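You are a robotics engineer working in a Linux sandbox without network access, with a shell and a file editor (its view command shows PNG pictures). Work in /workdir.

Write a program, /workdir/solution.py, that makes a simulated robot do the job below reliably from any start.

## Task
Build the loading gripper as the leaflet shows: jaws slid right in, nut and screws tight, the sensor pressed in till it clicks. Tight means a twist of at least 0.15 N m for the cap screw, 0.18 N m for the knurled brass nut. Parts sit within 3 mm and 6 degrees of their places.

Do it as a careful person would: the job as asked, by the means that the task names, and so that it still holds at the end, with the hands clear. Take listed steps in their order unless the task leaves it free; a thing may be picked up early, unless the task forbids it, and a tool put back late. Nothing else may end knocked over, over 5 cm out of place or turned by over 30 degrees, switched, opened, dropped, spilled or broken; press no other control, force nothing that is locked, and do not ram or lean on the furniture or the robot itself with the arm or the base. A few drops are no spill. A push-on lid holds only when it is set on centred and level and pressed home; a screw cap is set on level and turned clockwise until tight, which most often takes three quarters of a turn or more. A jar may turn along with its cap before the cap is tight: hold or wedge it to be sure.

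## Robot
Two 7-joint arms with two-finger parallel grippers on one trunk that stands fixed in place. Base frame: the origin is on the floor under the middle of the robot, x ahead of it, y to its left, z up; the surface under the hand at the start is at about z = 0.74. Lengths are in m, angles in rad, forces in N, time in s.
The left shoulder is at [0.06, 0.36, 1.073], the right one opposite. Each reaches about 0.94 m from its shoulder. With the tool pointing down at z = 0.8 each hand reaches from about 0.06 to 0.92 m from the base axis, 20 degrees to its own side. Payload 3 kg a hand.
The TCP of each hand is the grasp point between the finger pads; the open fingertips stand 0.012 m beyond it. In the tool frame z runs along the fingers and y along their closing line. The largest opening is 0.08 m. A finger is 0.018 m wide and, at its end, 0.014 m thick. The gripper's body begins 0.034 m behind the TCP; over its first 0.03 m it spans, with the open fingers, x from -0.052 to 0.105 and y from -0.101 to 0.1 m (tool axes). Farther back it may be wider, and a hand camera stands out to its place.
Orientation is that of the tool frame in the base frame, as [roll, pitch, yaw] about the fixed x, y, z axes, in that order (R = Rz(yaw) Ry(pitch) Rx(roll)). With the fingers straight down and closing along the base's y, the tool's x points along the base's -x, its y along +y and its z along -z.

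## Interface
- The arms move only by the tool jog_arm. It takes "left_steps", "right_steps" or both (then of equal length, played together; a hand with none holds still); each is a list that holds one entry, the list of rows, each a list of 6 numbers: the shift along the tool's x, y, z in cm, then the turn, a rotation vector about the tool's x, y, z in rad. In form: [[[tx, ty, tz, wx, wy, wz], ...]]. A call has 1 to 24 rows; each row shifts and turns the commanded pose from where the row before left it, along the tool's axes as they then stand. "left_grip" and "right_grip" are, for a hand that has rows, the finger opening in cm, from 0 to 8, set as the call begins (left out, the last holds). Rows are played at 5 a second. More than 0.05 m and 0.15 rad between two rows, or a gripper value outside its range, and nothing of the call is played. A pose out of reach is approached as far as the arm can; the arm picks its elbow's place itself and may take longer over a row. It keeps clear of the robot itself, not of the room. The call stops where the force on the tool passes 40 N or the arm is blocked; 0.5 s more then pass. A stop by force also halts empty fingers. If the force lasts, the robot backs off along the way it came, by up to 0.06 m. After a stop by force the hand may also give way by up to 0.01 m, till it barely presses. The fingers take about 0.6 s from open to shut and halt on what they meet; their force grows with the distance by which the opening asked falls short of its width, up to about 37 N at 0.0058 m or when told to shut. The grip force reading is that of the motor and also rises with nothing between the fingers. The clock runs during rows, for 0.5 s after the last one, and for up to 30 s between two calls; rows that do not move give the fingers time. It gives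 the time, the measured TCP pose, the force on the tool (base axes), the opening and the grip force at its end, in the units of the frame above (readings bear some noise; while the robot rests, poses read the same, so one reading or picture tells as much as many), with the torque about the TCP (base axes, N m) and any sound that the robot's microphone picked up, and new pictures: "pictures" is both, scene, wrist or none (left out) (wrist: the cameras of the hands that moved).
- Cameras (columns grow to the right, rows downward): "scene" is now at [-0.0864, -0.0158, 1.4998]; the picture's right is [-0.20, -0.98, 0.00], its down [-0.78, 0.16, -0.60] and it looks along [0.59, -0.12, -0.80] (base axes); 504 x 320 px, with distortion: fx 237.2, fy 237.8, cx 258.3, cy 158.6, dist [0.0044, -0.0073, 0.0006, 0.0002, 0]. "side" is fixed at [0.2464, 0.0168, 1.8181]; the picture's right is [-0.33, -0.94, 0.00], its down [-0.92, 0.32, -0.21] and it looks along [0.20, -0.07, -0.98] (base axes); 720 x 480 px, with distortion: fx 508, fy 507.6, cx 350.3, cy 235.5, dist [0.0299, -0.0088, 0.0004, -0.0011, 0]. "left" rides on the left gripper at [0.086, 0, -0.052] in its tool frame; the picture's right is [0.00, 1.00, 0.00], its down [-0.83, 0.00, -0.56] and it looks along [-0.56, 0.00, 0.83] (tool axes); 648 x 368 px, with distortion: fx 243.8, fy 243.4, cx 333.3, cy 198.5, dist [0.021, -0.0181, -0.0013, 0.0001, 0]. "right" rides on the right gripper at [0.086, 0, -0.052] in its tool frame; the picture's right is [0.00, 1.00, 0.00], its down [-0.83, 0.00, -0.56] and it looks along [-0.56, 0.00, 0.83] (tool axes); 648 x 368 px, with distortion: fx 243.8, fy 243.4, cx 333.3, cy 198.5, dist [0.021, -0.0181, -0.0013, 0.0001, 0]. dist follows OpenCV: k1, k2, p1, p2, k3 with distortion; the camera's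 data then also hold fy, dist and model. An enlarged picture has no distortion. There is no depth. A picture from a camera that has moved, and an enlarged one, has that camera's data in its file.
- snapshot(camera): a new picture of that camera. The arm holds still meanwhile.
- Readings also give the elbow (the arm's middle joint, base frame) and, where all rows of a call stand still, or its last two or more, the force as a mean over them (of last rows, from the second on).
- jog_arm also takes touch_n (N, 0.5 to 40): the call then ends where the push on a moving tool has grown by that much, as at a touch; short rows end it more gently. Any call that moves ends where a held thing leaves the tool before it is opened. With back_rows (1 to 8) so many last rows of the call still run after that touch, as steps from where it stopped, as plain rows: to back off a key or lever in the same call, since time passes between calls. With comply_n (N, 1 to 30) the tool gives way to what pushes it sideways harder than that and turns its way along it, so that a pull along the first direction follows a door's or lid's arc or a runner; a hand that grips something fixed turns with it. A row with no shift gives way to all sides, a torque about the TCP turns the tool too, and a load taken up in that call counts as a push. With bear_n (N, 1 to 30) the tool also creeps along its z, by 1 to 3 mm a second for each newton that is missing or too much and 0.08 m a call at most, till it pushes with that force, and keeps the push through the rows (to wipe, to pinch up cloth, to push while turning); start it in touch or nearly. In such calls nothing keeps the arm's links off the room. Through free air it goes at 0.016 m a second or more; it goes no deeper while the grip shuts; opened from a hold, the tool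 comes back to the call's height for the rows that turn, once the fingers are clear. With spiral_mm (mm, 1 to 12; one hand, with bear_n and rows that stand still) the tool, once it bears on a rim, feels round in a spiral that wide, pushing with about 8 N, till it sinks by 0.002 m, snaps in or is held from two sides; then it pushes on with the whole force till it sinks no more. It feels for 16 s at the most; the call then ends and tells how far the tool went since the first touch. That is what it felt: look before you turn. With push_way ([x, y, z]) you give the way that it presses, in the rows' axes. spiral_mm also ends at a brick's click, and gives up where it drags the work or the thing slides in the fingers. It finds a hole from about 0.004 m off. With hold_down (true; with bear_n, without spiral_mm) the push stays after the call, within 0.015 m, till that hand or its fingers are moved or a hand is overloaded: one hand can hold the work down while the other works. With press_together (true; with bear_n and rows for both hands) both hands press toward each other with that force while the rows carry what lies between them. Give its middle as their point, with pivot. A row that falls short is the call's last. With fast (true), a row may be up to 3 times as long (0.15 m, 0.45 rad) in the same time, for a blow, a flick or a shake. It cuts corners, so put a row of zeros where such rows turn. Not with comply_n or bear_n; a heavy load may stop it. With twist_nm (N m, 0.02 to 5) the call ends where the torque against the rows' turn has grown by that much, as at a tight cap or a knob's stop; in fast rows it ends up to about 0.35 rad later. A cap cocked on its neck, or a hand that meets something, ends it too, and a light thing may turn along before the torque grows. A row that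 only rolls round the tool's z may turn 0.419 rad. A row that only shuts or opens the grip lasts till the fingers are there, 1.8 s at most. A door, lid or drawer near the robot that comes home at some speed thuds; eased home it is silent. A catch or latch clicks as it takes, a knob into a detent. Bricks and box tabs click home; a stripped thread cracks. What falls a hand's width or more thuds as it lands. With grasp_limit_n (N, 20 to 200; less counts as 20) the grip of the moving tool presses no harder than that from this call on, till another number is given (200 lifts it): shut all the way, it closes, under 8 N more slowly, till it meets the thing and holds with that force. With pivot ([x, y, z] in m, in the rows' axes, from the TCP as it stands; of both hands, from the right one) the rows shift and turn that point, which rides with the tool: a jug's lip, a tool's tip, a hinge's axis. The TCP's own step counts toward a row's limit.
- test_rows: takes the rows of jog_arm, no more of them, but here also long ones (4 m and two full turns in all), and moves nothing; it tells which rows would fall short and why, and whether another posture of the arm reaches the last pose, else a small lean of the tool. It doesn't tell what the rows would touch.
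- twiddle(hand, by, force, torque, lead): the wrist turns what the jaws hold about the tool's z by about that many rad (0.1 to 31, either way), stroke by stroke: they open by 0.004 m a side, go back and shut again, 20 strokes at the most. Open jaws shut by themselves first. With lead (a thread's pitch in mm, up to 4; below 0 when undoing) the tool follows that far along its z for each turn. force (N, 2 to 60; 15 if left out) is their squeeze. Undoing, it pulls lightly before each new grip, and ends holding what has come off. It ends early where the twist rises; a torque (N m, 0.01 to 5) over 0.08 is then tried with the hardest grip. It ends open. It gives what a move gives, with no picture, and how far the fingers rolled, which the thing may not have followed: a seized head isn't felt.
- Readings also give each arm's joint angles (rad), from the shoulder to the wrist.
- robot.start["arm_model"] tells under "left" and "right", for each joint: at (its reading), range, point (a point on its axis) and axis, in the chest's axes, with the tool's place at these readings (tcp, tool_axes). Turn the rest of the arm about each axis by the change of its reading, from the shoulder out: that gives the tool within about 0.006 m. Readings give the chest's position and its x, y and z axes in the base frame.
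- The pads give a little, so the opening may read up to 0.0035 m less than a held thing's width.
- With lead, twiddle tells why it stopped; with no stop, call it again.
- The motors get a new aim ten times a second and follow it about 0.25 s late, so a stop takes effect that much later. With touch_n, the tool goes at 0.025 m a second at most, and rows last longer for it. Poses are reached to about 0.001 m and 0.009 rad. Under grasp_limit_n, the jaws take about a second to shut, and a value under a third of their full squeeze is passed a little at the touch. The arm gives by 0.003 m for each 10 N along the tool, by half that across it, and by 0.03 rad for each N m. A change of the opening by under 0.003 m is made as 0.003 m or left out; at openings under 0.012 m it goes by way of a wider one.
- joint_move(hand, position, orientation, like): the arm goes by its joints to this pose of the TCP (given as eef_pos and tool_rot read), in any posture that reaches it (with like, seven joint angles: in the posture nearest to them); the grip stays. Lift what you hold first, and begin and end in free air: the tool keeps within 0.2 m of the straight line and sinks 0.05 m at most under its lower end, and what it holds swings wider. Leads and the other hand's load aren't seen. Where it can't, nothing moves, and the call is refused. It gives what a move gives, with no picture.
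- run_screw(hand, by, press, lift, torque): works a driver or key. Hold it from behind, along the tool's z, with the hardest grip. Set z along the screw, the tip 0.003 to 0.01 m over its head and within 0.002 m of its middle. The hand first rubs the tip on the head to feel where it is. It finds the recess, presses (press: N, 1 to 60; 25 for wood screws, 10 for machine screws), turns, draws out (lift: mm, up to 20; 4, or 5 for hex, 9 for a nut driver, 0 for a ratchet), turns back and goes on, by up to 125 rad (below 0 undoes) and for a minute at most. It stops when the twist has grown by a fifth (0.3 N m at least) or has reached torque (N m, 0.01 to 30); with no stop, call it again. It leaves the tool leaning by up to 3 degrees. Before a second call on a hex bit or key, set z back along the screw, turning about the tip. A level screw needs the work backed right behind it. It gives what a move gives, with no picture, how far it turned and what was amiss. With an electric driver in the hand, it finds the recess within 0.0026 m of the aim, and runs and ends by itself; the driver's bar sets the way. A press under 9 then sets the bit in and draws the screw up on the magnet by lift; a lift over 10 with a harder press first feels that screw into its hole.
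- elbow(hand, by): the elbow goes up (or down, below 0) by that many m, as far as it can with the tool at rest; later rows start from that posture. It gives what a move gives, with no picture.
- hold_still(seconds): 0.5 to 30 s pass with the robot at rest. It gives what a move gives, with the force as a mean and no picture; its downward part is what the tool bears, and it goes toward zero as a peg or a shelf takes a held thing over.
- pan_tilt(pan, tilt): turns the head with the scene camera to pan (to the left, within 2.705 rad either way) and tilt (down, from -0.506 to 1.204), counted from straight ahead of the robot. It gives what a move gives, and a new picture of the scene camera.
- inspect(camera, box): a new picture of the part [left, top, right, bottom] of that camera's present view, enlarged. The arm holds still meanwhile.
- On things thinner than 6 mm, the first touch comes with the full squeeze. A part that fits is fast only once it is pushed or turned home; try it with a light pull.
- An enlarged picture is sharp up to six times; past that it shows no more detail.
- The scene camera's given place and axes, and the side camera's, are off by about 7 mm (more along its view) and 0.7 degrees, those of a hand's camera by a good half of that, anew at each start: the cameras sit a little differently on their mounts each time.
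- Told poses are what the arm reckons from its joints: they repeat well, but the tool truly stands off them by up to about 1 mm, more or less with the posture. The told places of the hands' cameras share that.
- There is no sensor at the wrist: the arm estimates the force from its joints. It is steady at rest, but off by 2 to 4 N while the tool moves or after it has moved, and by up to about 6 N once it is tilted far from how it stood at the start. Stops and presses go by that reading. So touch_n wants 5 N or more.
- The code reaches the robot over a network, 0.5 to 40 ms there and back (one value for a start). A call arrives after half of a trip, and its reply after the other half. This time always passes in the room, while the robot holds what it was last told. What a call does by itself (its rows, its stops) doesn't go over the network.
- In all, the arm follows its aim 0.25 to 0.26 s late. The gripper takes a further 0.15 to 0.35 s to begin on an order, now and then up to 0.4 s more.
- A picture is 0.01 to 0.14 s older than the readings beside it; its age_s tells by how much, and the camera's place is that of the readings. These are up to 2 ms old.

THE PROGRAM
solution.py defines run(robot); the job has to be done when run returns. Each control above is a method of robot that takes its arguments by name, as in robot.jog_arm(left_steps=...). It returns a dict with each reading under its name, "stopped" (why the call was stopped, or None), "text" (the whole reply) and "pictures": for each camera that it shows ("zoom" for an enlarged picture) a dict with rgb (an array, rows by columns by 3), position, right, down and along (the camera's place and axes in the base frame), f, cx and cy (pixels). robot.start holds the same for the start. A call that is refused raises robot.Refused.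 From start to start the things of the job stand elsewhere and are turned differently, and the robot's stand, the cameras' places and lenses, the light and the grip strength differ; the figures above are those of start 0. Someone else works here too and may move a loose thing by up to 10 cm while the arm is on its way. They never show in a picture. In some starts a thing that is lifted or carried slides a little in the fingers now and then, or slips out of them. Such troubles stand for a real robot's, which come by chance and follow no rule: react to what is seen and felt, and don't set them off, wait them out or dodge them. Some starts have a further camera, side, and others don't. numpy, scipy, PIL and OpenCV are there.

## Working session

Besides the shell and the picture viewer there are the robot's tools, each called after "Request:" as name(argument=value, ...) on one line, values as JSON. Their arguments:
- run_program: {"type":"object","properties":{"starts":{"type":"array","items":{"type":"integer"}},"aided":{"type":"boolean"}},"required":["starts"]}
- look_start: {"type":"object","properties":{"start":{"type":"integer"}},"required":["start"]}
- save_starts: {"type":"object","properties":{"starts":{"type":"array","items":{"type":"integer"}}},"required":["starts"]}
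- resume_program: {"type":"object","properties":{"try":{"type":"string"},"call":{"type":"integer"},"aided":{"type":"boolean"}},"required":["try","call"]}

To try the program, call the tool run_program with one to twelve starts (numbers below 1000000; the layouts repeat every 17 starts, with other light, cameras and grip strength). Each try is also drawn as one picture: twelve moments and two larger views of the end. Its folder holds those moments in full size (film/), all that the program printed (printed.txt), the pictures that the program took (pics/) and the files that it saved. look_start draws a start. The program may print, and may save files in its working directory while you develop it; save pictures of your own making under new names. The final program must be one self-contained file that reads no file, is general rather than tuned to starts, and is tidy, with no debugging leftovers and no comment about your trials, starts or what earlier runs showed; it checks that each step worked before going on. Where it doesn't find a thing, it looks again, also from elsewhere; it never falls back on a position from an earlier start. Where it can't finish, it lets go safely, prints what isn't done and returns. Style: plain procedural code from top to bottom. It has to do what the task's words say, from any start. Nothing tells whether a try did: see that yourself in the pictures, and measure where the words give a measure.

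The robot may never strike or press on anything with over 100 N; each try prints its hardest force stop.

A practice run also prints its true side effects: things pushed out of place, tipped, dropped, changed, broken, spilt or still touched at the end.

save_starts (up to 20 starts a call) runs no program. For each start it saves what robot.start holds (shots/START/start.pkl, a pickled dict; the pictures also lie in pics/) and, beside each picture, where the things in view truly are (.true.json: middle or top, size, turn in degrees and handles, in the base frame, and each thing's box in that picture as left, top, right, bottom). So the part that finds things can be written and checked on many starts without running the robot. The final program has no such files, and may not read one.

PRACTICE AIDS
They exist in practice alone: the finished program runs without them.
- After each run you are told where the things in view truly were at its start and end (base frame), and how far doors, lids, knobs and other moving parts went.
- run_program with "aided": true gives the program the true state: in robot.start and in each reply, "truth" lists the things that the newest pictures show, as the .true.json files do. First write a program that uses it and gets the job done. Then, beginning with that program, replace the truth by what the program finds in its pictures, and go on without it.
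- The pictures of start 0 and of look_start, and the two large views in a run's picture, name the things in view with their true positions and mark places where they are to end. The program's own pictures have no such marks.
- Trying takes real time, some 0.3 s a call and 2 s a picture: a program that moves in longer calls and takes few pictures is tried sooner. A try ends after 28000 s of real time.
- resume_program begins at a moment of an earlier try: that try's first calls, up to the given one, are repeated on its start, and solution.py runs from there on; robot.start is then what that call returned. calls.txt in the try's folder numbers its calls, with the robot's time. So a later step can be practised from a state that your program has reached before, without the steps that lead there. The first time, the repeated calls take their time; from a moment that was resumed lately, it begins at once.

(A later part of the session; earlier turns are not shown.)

View /workdir/v/a.png

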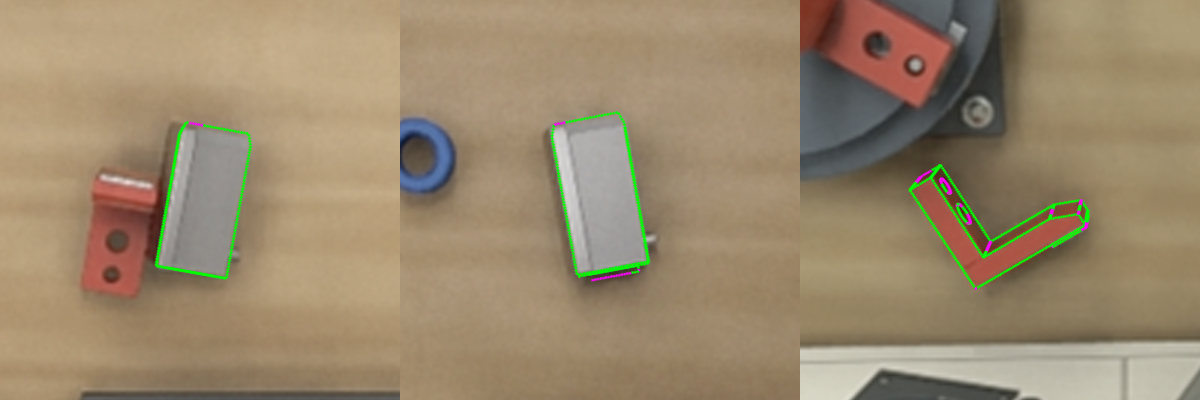

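```bash
cd /workdir && ls && wc -l src/* dev/* && cat dev/build.sh dev/sub.py dev/debug.py dev/env.py
```

```text
dev
old
pics
runs
shots
solution.py
src
start0
tools_tmp.py
v
    87 src/10_geometry.py
    91 src/20_shapes.py
   184 src/25_parts.py
   122 src/30_fit.py
   275 src/35_find.py
   187 src/40_arm.py
   121 src/45_room.py
   152 src/50_look.py
   223 src/55_plan.py
   387 src/60_carry.py
   304 src/70_steps.py
    28 dev/ba.py
     3 dev/build.sh
    43 dev/debug.py
    34 dev/dimfit.py
    72 dev/dims.py
    84 dev/dims2.py
    27 dev/dims3.py
    26 dev/e1.py
    18 dev/e2.py
     5 dev/e3.py
    10 dev/e4.py
    18 dev/e5.py
    31 dev/e6.py
    21 dev/e7.py
    61 dev/e8.py
    35 dev/env.py
     3 dev/lg.sh
    78 dev/lib0.py
    13 dev/meas.py
    12 dev/mont.py
    11 dev/sub.py
     7 dev/t1.py
    46 dev/t2.py
    33 dev/t3.py
    10 dev/t4.py
    25 dev/t5.py
     8 dev/t6.py
    19 dev/t_body.py
  2914 total
#!/bin/bash
# build.sh [dev files...]: joins the sources into solution.py
cd /workdir; cat src/[0-9]*.py "$@" > solution.py; python3 -c "import ast;ast.parse(open('/workdir/solution.py').read())"
def sub(f,a,b):
    f='/workdir/src/'+[x for x in __import__('os').listdir('/workdir/src') if x.startswith(f)][0]
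    s=open(f).read(); assert s.count(a)==1,(f,a,s.count(a)); open(f,'w').write(s.replace(a,b))
def redef(f,name,new):
    import re,os
    f='/workdir/src/'+[x for x in os.listdir('/workdir/src') if x.startswith(f)][0]
    s=open(f).read(); m=re.search(r'^def '+name+r'\(.*?(?=^\S|\Z)(?<=\n)',s[:],re.S|re.M)
    i=m.start(); j=re.compile(r'\n\n\n|\Z').search(s,i).start()
    tail=s[j:] if j<len(s) else '\n'
    s=s[:i]+new.strip('\n')+tail if new.strip() else s[:i]+tail.lstrip('\n')
    open(f,'w').write(s)


import pickle, time
np.set_printoptions(precision=3, suppress=True, linewidth=200)
LOG = open('log.txt', 'w')
def note(*a):
    print(f"[{state['now'].get('clock', 0):.0f} c{state.get('calls', 0)}]", *a, file=LOG, flush=True)
def keep(name, data):
    slim = lambda vs: [{k: v for k, v in w.items() if k in ('rgb', 'camera', 'f', 'centre', 'hand', 'tool', 'opening', 'noise')} for w in vs]
    if name == 'survey': data = [slim(vs) for vs in data]
    if name.startswith('look'): data = slim(data)
    name = name.replace(' ', '_')
    pickle.dump((data, {k: v for k, v in state.items() if k not in ('robot', 'now')}, list(TRUTH.values())), open(name + '.pkl', 'wb'))
TRUTH = {}
plain_call = call
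def call(name, **a):
    try: r = plain_call(name, **a)
    except Trouble as e:
        if 'refused' not in str(e): state['calls'] = state.get('calls', 0) + 1; say('DROP ' + name, HANDS[min((0, 1), key=lambda h: reading(HANDS[h], 'width'))], state['now'])
        raise
    state['calls'] = state.get('calls', 0) + 1
    if r.get('stopped') and 'as much as was asked' not in r['stopped']: note('STOP', name, r['stopped'])
    if 'heard' in r['text']: note('HEARD', [l for l in r['text'].splitlines() if 'heard' in l])
    for t in r.get('truth', []): TRUTH[(t['name'], tuple(t['centre']))] = t
    return r
def show(view, shape, pose, others=()):
    im = (255 * (view['rgb'][..., ::-1] / 255) ** 0.8).astype(np.uint8).copy()
    p, t = seen_edges(view, shape, pose, others)
    if len(p):
        px, n, o, s = find_edges(view, pose, p, t, 3); m, w = choose_edges(o, s, 1.0)
        for (u, v), mm, ww in zip(px, m, w):
            cv2.circle(im, (int(u * 16), int(v * 16)), 14, (0, 255, 0) if abs(mm) < 1.5 and ww > .1 else (255, 0, 255), -1, cv2.LINE_AA, 4)
    cv2.imwrite(f"s{state['calls']:04d}.jpg", im)
    pickle.dump(({k: v for k, v in view.items() if k in ('rgb', 'camera', 'f', 'centre', 'hand', 'tool', 'opening')}, [k for k in SHAPES if SHAPES[k] is shape][0], pose,
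                 [(t['kind'], t['pose'], t['at']) for t in state['things']], {h: (t['kind'], p) for h, (t, p) in state['held'].items()}), open(f"s{state['calls']:04d}.pkl", 'wb'))
def checkpoint(name):
    note('CHECKPOINT', name); keep(name, None)
def resume(robot, f):
    d, st, tr = pickle.load(open(f, 'rb')); state.update(st, robot=robot, now=robot.start); state['at rest'] = False; state.setdefault('sounds', ''); [t.update(pose=squared(t['pose'])) for t in state['things']]; state.setdefault('aim', {h: tool(h) for h in HANDS})

def say(tag,h,r):
    note(tag,(tool(h)[:3,3]/MM).round(1),round(heading(tool(h))/DEG),'lean',round(np.arccos(min(1,-tool(h)[2,2]))/DEG,1),'F',reading(h,'force'),'T',reading(h,'torque'),'w',reading(h,'width'),reading(h,'grip_force'),
         [l for l in r['text'].splitlines() if not l.startswith(('left_','right_','chest','head','clock','left j','right j'))])
import sys,glob,pickle,time,json,os
for f in sorted(glob.glob('/workdir/src/[0-9]*.py')): exec(compile(open(f).read(),f,'exec'))
np.set_printoptions(precision=3,suppress=True,linewidth=170)
NAMES={'base jaw':'jaw','gripper finger':'finger','bronze ring':'ring','blue buffer':'buffer','pusher star':'star','cap screw':'screw','knurled brass nut':'nut','green sensor':'sensor','screw rack':'rack','key stand':'key'}
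def survey(n):
    f=sorted(glob.glob(f'/workdir/runs/*_start{n}/survey.pkl'))[-1]
    o,t=pickle.load(open(f,'rb')); vs=[]
    for s in o:
        v=make_view(s['pic']); v.update(hand=s['hand'],tool=s['tool'],opening=0.08); vs.append(v)
    return vs,[(NAMES[x['name']],np.array(x['centre']),x) for x in t if x['name'] in NAMES]
def save(ims,cols,W=None,name='a'):
    if W: ims=[cv2.resize(i,(W,i.shape[0]*W//i.shape[1]),interpolation=cv2.INTER_AREA if W<i.shape[1] else cv2.INTER_CUBIC) for i in ims]
    H=max(i.shape[0] for i in ims); Wm=max(i.shape[1] for i in ims); ims=[cv2.copyMakeBorder(i,0,H-i.shape[0],0,Wm-i.shape[1],0) for i in ims]
    while len(ims)%cols: ims.append(np.zeros_like(ims[0]))
    cv2.imwrite(f'/workdir/v/{name}.png',np.vstack([np.hstack(ims[i:i+cols]) for i in range(0,len(ims),cols)]))
def overlay(view,items,z=2,others=()):
    im=cv2.resize((255*(view['rgb'][...,::-1]/255)**0.8).astype(np.uint8),None,fx=z,fy=z,interpolation=cv2.INTER_CUBIC)
    for shape,pose in items:
        p,t=seen_edges(view,shape,pose,others)
        if len(p):
            px,n,o,s=find_edges(view,pose,p,t,3); m,w=choose_edges(o,s,1.0)
            for (u,v),mm,ww in zip(px,m,w):
                cv2.circle(im,(int(((u+.5)*z-.5)*16),int(((v+.5)*z-.5)*16)),12,(0,255,0) if abs(mm)<1.5 and ww>.1 else (255,0,255),-1,cv2.LINE_AA,4)
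    return im
def note(*a): print(*a)
def keep(*a): pass
def restore(f):
    d,st,tr=pickle.load(open(f,'rb')); state.update(st); state['now']=st['start']; return d,tr
def prep(v):
    w=make_view(dict(rgb=v['rgb'],right=X,down=Y,along=Z,position=Z,f=v['f'],cx=0,cy=0)); w.update(v); return w
def shot(f):
    v,kind,pose,things,held=pickle.load(open(f,'rb')); v=prep(v)
    near=min([t for t in things if t[0]==kind],key=lambda t:np.linalg.norm((t[1]-pose)[:3,3])+(t[2]!='hand')*(v['hand'] in held and held[v['hand']][0]==kind))
    others=[hand_solid(v)]+[(SHAPES[k],p if a!='hand' else v['tool']@held[v['hand']][1]) for k,p,a in things if p is not near[1] and (a!='hand' or v['hand'] in held)]
    return v,kind,pose,others,near[2]
```

```bash
cd /workdir && cat src/10*.py src/20*.py
```

```text
import cv2
import numpy as np
from scipy.optimize import least_squares
from scipy.spatial import ConvexHull, cKDTree
from scipy.spatial.transform import Rotation

MM = 0.001
DEG = np.pi / 180
X, Y, Z = np.eye(3)


# ---------------------------------------------------------------- poses (4 x 4 matrices)

def shift(x=0.0, y=0.0, z=0.0):
    pose = np.eye(4)
    pose[:3, 3] = x, y, z
    return pose


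def turn(rotvec):
    pose = np.eye(4)
    pose[:3, :3] = cv2.Rodrigues(np.array(rotvec, float))[0]
    return pose


def nudge(six):
    """Pose made of a shift and a rotation vector."""
    return shift(*six[:3]) @ turn(six[3:])


def inv(pose):
    out = np.eye(4)
    out[:3, :3] = pose[:3, :3].T
    out[:3, 3] = -pose[:3, :3].T @ pose[:3, 3]
    return out


def rotvec(pose):
    return Rotation.from_matrix(pose[:3, :3]).as_rotvec()


def squared(pose):
    """The pose without the rounding errors in its axes."""
    return nudge(np.r_[pose[:3, 3], rotvec(pose)])


def gap(a, b):
    """Shift and rotation vector that lead from a to b, in a's axes."""
    step = inv(a) @ b
    return np.r_[step[:3, 3], rotvec(step)]


def apply(pose, points):
    return np.asarray(points) @ pose[:3, :3].T + pose[:3, 3]


def unit(v):
    return v / (np.linalg.norm(v, axis=-1, keepdims=True) + 1e-12)


def heading(pose):
    return np.arctan2(pose[1, 0], pose[0, 0])


def wrap(angle, period=2 * np.pi):
    return (angle + period / 2) % period - period / 2


def placed(pose, point):
    """The same orientation at another place."""
    out = pose.copy()
    out[:3, 3] = point
    return out


def raised(pose, height):
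    return shift(z=height) @ pose


def lean(a, b):
    """The angle between the z axes of two poses."""
    return np.arccos(np.clip(a[:3, 2] @ b[:3, 2], -1, 1))


def levelled(pose, like):
    """The pose at the height and with the lean of the other."""
    return placed(turn(Z * heading(pose @ inv(like))) @ like, [*pose[:2, 3], like[2, 3]])


# ---------------------------------------------------------------- shapes of the things (given in mm)
# A shape holds sample points on its sharp edges, rows for the outlines of its round faces,
# convex solids with their colours, and a filling of points inside them.

def new_shape(step=1.0):
    return {'step': step, 'edges': [], 'rounds': [], 'solids': []}


def add_line(shape, a, b):
    a, b = np.array(a, float), np.array(b, float)
    n = max(1, int(np.linalg.norm(b - a) / shape['step']))
    for s in (np.arange(n) + 0.5) / n:
        shape['edges'].append(np.r_[(a + s * (b - a)) * MM, unit(b - a)])


def add_path(shape, points, closed=True):
    points = list(points)
    for a, b in zip(points, points[1:] + points[:1] if closed else points[1:]):
        add_line(shape, a, b)


def add_circle(shape, r, z, x=0.0, y=0.0, step=None):
    n = max(16, int(2 * np.pi * r / (step or shape['step'])))
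    for a in np.arange(n) * 2 * np.pi / n:
        c, s = np.cos(a), np.sin(a)
        shape['edges'].append(np.array([(x + r * c) * MM, (y + r * s) * MM, z * MM, -s, c, 0]))


def add_solid(shape, points, colour):
    points = np.array(points, float) * MM
    hull = ConvexHull(points)
    planes = np.unique(np.round(hull.equations, 6), axis=0)
    shape['solids'].append({'points': points[hull.vertices], 'planes': planes, 'colour': colour})


def add_box(shape, xs, ys, zs, colour):
    add_solid(shape, [(x, y, z) for x in xs for y in ys for z in zs], colour)


def add_prism(shape, low, high, colour):
    """Convex prism between two outlines, with all its edges."""
    add_path(shape, low)
    add_path(shape, high)
    for a, b in zip(low, high):
        add_line(shape, a, b)
    add_solid(shape, list(low) + list(high), colour)


def add_cone(shape, a, b, r0, r1):
    """The outline of a round face between two points on its axis."""
    a, b = np.array(a, float), np.array(b, float)
    length = np.linalg.norm(b - a)
    n = int(length / shape['step'])
    for s in (np.arange(n) + 0.5) / max(n, 1):
        shape['rounds'].append(np.r_[(a + s * (b - a)) * MM, unit(b - a), (r0 + s * (r1 - r0)) * MM, (r0 - r1) / length])


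def add_round(shape, profile, colour, x=0.0, y=0.0, rims=None):
    """Convex turned piece from (radius, height) pairs, bottom first; rims picks its sharp circles."""
    for i in range(len(profile)) if rims is None else rims:
        add_circle(shape, *profile[i], x, y)
    for (r0, z0), (r1, z1) in zip(profile, profile[1:]):
        add_cone(shape, (x, y, z0), (x, y, z1), r0, r1)
    around = np.arange(20) * np.pi / 10
    add_solid(shape, [(x + r * np.cos(a), y + r * np.sin(a), z) for r, z in profile for a in around], colour)


def level(outline, z):
    return [(x, y, z) for x, y in outline]


def spun(outline, angle):
    c, s = np.cos(angle), np.sin(angle)
    return [(c * x - s * y, s * x + c * y) for x, y in outline]


def finish(shape):
    shape['edges'] = np.array(shape['edges']).reshape(-1, 6)
    shape['rounds'] = np.array(shape['rounds']).reshape(-1, 8)
    shape['corners'] = np.vstack([solid['points'] for solid in shape['solids']])
    shape['middle'] = (shape['corners'].min(0) + shape['corners'].max(0)) / 2
    shape['radius'] = np.linalg.norm(shape['corners'] - shape['middle'], axis=1).max()
    cloud = np.random.default_rng(0).uniform(shape['corners'].min(0), shape['corners'].max(0), (3000, 3))
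    colours = np.full(len(cloud), '', object)
    for solid in shape['solids']:
        colours[(cloud @ solid['planes'][:, :3].T + solid['planes'][:, 3]).max(1) < 0] = solid['colour']
    cloud, colours = cloud[colours != ''][:60], colours[colours != ''][:60]
    shape['filling'] = {colour: cloud[colours == colour] for colour in sorted(set(colours), key=list(colours).count)[::-1]}
    return shape
```

```bash
cd /workdir && cat src/25*.py src/30*.py
```

```text
CHUCK_FLOOR = 56 * MM
HOLDER_OUT = 101.5 * MM


def chuck_shape():
    """The round body; z = 0 is the floor of its slots, x runs out along one of them."""
    shape = new_shape(2.0)
    add_round(shape, [(76, -7.6), (76, -0.8), (75.2, 0)], 'slate', rims=[0, 1])
    add_round(shape, [(64, -56), (64, -8)], 'slate', rims=[])
    add_round(shape, [(7, 0), (7, 49.5), (6, 50.5)], 'steel', rims=[1])
    add_round(shape, [(4, 50.5), (4, 62.1), (3, 63.1)], 'steel', rims=[2])
    for k in range(3):
        for half, inner, z0, z1 in ((13.7, 20.5, 0, 7.05), (9.6, 17.3, 7.05, 14.1)):
            a = np.arcsin(half / 63.9)
            arc = [(63.9 * np.cos(t), 63.9 * np.sin(t)) for t in np.linspace(a, 120 * DEG - a, 25)]
            outline = spun([(inner, half)] + arc + spun([(inner, -half)], 120 * DEG), k * 120 * DEG)
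            add_solid(shape, level(outline[::2], z0) + level(outline[::2], z1)
                      + level([outline[1], outline[-2]], z0) + level([outline[1], outline[-2]], z1), 'slate')
            add_path(shape, level(outline, z0))
            if z0:
                add_path(shape, level(outline, z1))
            for corner in outline[:2] + outline[-2:]:
                add_line(shape, corner + (z0,), corner + (z1,))
    return finish(shape)


def holder_shape():
    """The sensor's socket; x points away from the body."""
    shape = new_shape()
    add_round(shape, [(11, 0), (11, 57.2), (10.2, 58)], 'slate', rims=[1])
    add_circle(shape, 7.6, 58)
    add_circle(shape, 6.3, 56.7)
    return finish(shape)


def plate_shape():
    """The base plate with the socket's arm, in the socket's axes."""
    shape = new_shape(3.0)
    outline = [(x - 101.5, y) for x, y in spun([(69, 69), (-69, 69), (-69, -69), (69, -69)], -120 * DEG)]
    add_prism(shape, level(outline, 0), level(outline, 10), 'slate')
    add_box(shape, (-40, 0), (-7, 7), (0, 17), 'slate')
    return finish(shape)


def sleeve_shape(radius, height, colour):
    shape = new_shape()
    add_round(shape, [(radius - 1.2, 0), (radius, 1.2), (radius, height - 1.2), (radius - 1.2, height)], colour)
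    for z, into in ((0, 1.2), (height, -1.2)):
        add_circle(shape, 8.55, z)
        add_circle(shape, 7.35, z + into)
    shape['solids'] = []
    for k in range(10):
        add_solid(shape, [(r * np.cos(a), r * np.sin(a), z) for a in (2 * k + np.array([-0.3, 1, 2.3])) * 18 * DEG
                          for r, z in ((7.9, 1.2), (9.1, 0), (radius - 1.2, 0), (radius, 1.2), (radius, height - 1.2),
                                       (radius - 1.2, height), (9.1, height), (7.9, height - 1.2))
                          if r > 10 or abs(a - (2 * k + 1) * 18 * DEG) > 0.1], colour)
    return finish(shape)


def nut_shape():
    shape = new_shape()
    add_round(shape, [(12.5, 0), (13.3, 1), (13.3, 11), (12.5, 12)], 'brass', rims=[0, 3])
    add_circle(shape, 4.85, 0)
    add_circle(shape, 4.85, 12)
    return finish(shape)


def star_shape():
    shape = new_shape()
    add_round(shape, [(11.5, 0), (12, 0.45), (12, 12.45), (11.4, 13.05)], 'steel', rims=[1, 2, 3])
    for radius, z in ((7.35, 0.45), (7.35, 12.55), (7.8, 13.05)):
        add_circle(shape, radius, z)
    for k in range(3):
        outline = spun([(9, 5.5), (43.7, 4.3), (45.7, 0), (43.7, -4.3), (9, -5.5)], k * 120 * DEG)
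        add_prism(shape, level(outline, 0.45), level(outline, 3.95), 'steel')
    return finish(shape)


def jaw_shape():
    """x runs from the nose to the end with the pin."""
    shape = new_shape()
    for half, nose, z0, z1 in ((12.8, 11.3, 0, 6.1), (9.05, 7, 6.1, 27)):
        outline = [(26, half), (-22, half), (-26, nose), (-26, -nose), (-22, -half), (26, -half)]
        add_prism(shape, level(outline, z0), level(outline, z1), 'steel')
    add_circle(shape, 4, 27, x=6, step=0.5)
    add_round(shape, [(3, 27), (3, 32.7), (1.7, 34)], 'steel', x=19)
    return finish(shape)


def finger_shape():
    """The origin lies under the screw hole, x runs from the upright to the pin hole."""
    shape = new_shape()
    outline = [(20, 0), (20, 9.5), (-16.9, 9.5), (-16.9, 39.6), (-20.9, 50), (-26, 50), (-26, 0)]
    for y in (-11, 11):
        add_path(shape, [(x, y, z) for x, z in outline])
    for x, z in outline:
        add_line(shape, (x, -11, z), (x, 11, z))
    add_box(shape, (-26, 20), (-11, 11), (0, 9.5), 'red')
    add_solid(shape, [(x, y, z) for x, z in outline[3:] + [(-16.9, 0)] for y in (-11, 11)], 'red')
    pad = [(-26, 9.1), (-27.4, 9.1), (-27.4, -9.1), (-26, -9.1)]
    add_prism(shape, level(pad, 34.3), level(pad, 49.3), 'steel')
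    for z in (0, 9.5):
        add_circle(shape, 4.45, z, step=0.6)
        add_circle(shape, 3.3, z, x=13, step=0.6)
    return finish(shape)


def screw_shape():
    shape = new_shape(0.5)
    add_round(shape, [(2.7, 0), (3.9, 1.3), (3.9, 17)], 'black', rims=[0])
    add_round(shape, [(6.5, 17), (6.5, 25)], 'black')
    return finish(shape)


def sensor_shape():
    shape = new_shape(0.7)
    add_round(shape, [(4.6, 0), (6, 1.4), (6, 20)], 'steel', rims=[0, 1])
    add_round(shape, [(9, 20), (9.5, 20.5), (9.5, 24.5), (9, 25)], 'steel')
    add_round(shape, [(8, 25), (8, 44), (6, 46)], 'green')
    return finish(shape)


RACK_TOP = 28
SCREW_HOLES = (-65, -25, 15)
SENSOR_HOLE = 62


def rack_shape():
    shape = new_shape(2.0)
    outline = [(85, 20), (-85, 20), (-85, -20), (85, -20)]
    add_prism(shape, level(outline, 0), level(outline, RACK_TOP), 'wood')
    for x in SCREW_HOLES:
        add_circle(shape, 4.26, RACK_TOP, x=x, step=0.6)
    add_circle(shape, 6.5, RACK_TOP, x=SENSOR_HOLE, step=0.6)
    return finish(shape)


KEY_SEAT = 6


def add_key(shape, tip):
    outline = [(3.4 * np.sin(a), 3.4 * np.cos(a)) for a in np.arange(6) * 60 * DEG]
    add_prism(shape, level(outline, tip), level(outline, tip + 85.6), 'black')
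    cores = np.array([(x, y, tip + z) for x in (-31.2, 31.2) for y in (-4.3, 4.3) for z in (90.2, 100.6)])
    for i, a in enumerate(cores):
        for b in cores[:i]:
            if np.sum(a != b) == 1:
                add_cone(shape, a, b, 4.6, 4.6)
    ball = 4.6 * unit(np.array([(x, y, z) for x in (-1, 0, 1) for y in (-1, 0, 1) for z in (-1, 0, 1)], float))
    add_solid(shape, (cores[:, None] + ball).reshape(-1, 3), 'orange')


def key_shape():
    """The hex key; the origin is its tip, x runs along its handle."""
    shape = new_shape(0.8)
    add_key(shape, 0)
    return finish(shape)


def stand_shape(with_key):
    shape = new_shape(1.5)
    outline = [(24.8, 24.8), (-24.8, 24.8), (-24.8, -24.8), (24.8, -24.8)]
    add_prism(shape, level(outline, 0), level(outline, 40), 'steel')
    add_circle(shape, 4.26, 40, step=0.6)
    if with_key:
        add_key(shape, KEY_SEAT)
    return finish(shape)


def leaflet_shape():
    """The origin is the middle of its lower edge, x points behind it."""
    shape = new_shape(5.0)
    add_solid(shape, [(x, y, z) for x, z in ((0, 0), (134, 266), (193, 0)) for y in (-210, 210)], 'paper')
    add_path(shape, [(134, -210, 266), (0, -210, 0), (0, 210, 0), (134, 210, 266)], closed=False)
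    return finish(shape)


SHAPES = {'chuck': chuck_shape(), 'holder': holder_shape(), 'plate': plate_shape(), 'rack': rack_shape(),
          'key': key_shape(), 'stand': stand_shape(False), 'stand with key': stand_shape(True),
          'leaflet': leaflet_shape(), 'ring': sleeve_shape(16, 24, 'bronze'),
          'buffer': sleeve_shape(13, 14, 'blue'), 'nut': nut_shape(), 'star': star_shape(), 'jaw': jaw_shape(),
          'finger': finger_shape(), 'screw': screw_shape(), 'sensor': sensor_shape()}


# ---------------------------------------------------------------- fitting a shape to a picture

def project(view, points):
    local = apply(inv(view['camera']), points)
    return local[..., :2] / np.maximum(local[..., 2:], 1e-3) * view['f'] + view['centre']


def sight(view, pixels, height):
    """Where the rays through these pixels meet the level plane at this height."""
    pixels = np.asarray(pixels, float)
    rays = np.concatenate([(pixels - view['centre']) / view['f'], np.ones(pixels.shape[:-1] + (1,))], -1)
    rays = rays @ view['camera'][:3, :3].T
    eye = view['camera'][:3, 3]
    return eye + rays * (height - eye[2]) / np.minimum(rays[..., 2:], -1e-3)


def hidden(points, eye, shape, grow):
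    """Which points the shape, grown by that much, hides from the eye (all in the shape's axes)."""
    out = np.zeros(len(points), bool)
    rays = eye - points
    aside = np.linalg.norm(np.cross(shape['middle'] - points, unit(rays)), axis=1)
    near = np.flatnonzero(aside < shape['radius'] + abs(grow))
    for solid in shape['solids'] if len(near) else ():
        normals, offsets = solid['planes'][:, :3], solid['planes'][:, 3] - grow
        outside = points[near] @ normals.T + offsets
        slope = rays[near] @ normals.T
        cross = -outside / np.where(np.abs(slope) < 1e-12, 1e-12, slope)
        enter = np.where(slope < 0, cross, 0).max(1)
        leave = np.where(slope >= 0, cross, 1).min(1)
        out[near[np.maximum(enter, 0) < np.minimum(leave, 1)]] = True
    return out


def seen_edges(view, shape, pose, others=(), thin=None):
    """Points and tangents, in the shape's axes, of the edges and outlines that this view shows."""
    eye = apply(inv(pose), view['camera'][:3, 3])
    edges = [shape['edges']]
    centre, axis, radius, taper = np.split(shape['rounds'], [3, 6, 7], axis=1)
    height = np.sum((eye - centre) * axis, axis=1, keepdims=True)
    facing = eye - centre - height * axis
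    cosine = (radius - taper * height) / (np.linalg.norm(facing, axis=1, keepdims=True) + 1e-9)
    for side in (-1, 1):
        out = cosine * unit(facing) + side * np.sqrt(np.maximum(1 - cosine ** 2, 0)) * np.cross(axis, unit(facing))
        edges.append(np.c_[centre + radius * out, unit(axis - taper * out)][np.abs(cosine[:, 0]) < 0.97])
    edges = np.vstack(edges)
    edges = edges[::max(1, len(edges) // (2 * thin))] if thin else edges
    world = apply(pose, edges[:, :3])
    pixels = project(view, world)
    keep = (pixels > 4).all(1) & (pixels < np.array(view['rgb'].shape[1::-1]) - 5).all(1)
    keep &= np.abs(np.sum(unit(eye - edges[:, :3]) * edges[:, 3:], axis=1)) < 0.97
    keep[keep] = ~hidden(edges[keep, :3], eye, shape, -0.12 * MM)
    for other, at in others:
        back = inv(at)
        keep[keep] = ~hidden(apply(back, world[keep]), apply(back, view['camera'][:3, 3]), other, 0.4 * MM)
    return edges[keep, :3], edges[keep, 3:]


def find_edges(view, pose, points, tangents, reach):
    """For each edge point its pixel, its normal, and the offsets and strengths of the picture's edges near it."""
    pixels = project(view, apply(pose, points))
    along = unit(project(view, apply(pose, points + 1e-4 * tangents)) - pixels)
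    normals = along[:, ::-1] * [1, -1]
    steps = np.arange(-int(reach) - 2, int(reach) + 3)
    profile = 0
    for side in (-1.5, 0, 1.5):
        at = ((pixels + side * along)[:, None] + steps[:, None] * normals[:, None]).astype(np.float32)
        profile = profile + cv2.remap(view['smooth'], at, None, cv2.INTER_LINEAR, borderMode=cv2.BORDER_REPLICATE) / 3
    slope = np.linalg.norm(profile[:, 2:] - profile[:, :-2], axis=2) / 2
    left, middle, right = slope[:, :-2], slope[:, 1:-1], slope[:, 2:]
    peaks = np.where((middle > left) & (middle >= right) & (middle > view['noise']), middle, 0)
    offsets = steps[2:-2] + 0.5 * (left - right) / np.minimum(left - 2 * middle + right, -1e-6)
    best = np.argsort(-peaks, axis=1)[:, :4]
    return pixels, normals, np.take_along_axis(offsets, best, 1), np.take_along_axis(peaks, best, 1) / view['noise']


def choose_edges(misses, strengths, spread):
    """Picks a picture edge for each point: its miss in pixels and a weight."""
    weights = np.minimum(strengths / 4, 1) * (1 + 0.15 * np.log(np.maximum(strengths, 1)))
    weights = weights * np.exp(-0.5 * np.minimum((misses / spread) ** 2, 60))
    pick = weights.argmax(1)[:, None]
    return np.take_along_axis(misses, pick, 1)[:, 0], np.take_along_axis(weights, pick, 1)[:, 0]


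def fit_pose(view, shape, pose, sigmas, others=(), reach=3 * MM, axes=None):
    """Moves the pose till the shape's edges lie on the picture's.

    sigmas say how far it may shift and turn along the given axes (its own if left out).
    Returns the pose and the share of the shape's edges that were found."""
    axes = squared(pose if axes is None else axes)
    held, change, sigmas = squared(inv(axes) @ pose), np.zeros(6), np.array(sigmas, float)
    scale = view['f'] / np.linalg.norm(view['camera'][:3, 3] - apply(pose, shape['middle']))
    width, share = max(reach * scale, 3.0), 0.0
    while True:
        points, tangents = seen_edges(view, shape, pose, others)
        if len(points) < 12:
            return pose, 0.0
        pixels, normals, offsets, strengths = find_edges(view, pose, points, tangents, width)
        last = width <= 3.0
        for spread in (1.3, 1.0, 1.0) if last else np.geomspace(width / 1.5, max(width / 4, 1.3), 4):
            now = np.sum((project(view, apply(pose, points)) - pixels) * normals, axis=1)
            misses, weights = choose_edges(offsets - now[:, None], strengths, spread)
            slopes = np.array([np.sum((project(view, apply(axes @ nudge(change + d) @ held, points)) - pixels) * normals,
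                                      axis=1) - now for d in np.eye(6) * 1e-5]).T / 1e-5 * sigmas
            trust = weights / (4 * spread ** 2)
            change += sigmas * np.linalg.solve(slopes.T @ (slopes * trust[:, None]) + np.eye(6),
                                               slopes.T @ (misses * trust) - change / sigmas)
            pose = axes @ nudge(change) @ held
            share = np.mean((np.abs(misses) < 1.5) & (weights > 0.1))
        if last:
            return pose, share
        width = max(width / 2.2, 3.0)


def make_view(picture):
    camera = np.eye(4)
    camera[:3] = np.c_[picture['right'], picture['down'], picture['along'], picture['position']]
    smooth = cv2.GaussianBlur(np.float32(255 * (picture['rgb'] / 255) ** 0.8), (0, 0), 0.8)
    grain = np.median(np.linalg.norm(smooth[:, 2:] - smooth[:, :-2], axis=2)) / 2
    return {'rgb': picture['rgb'], 'smooth': smooth, 'noise': max(1.0, 1.6 * grain),
            'camera': squared(camera), 'f': picture['f'], 'centre': np.array([picture['cx'], picture['cy']])}
```

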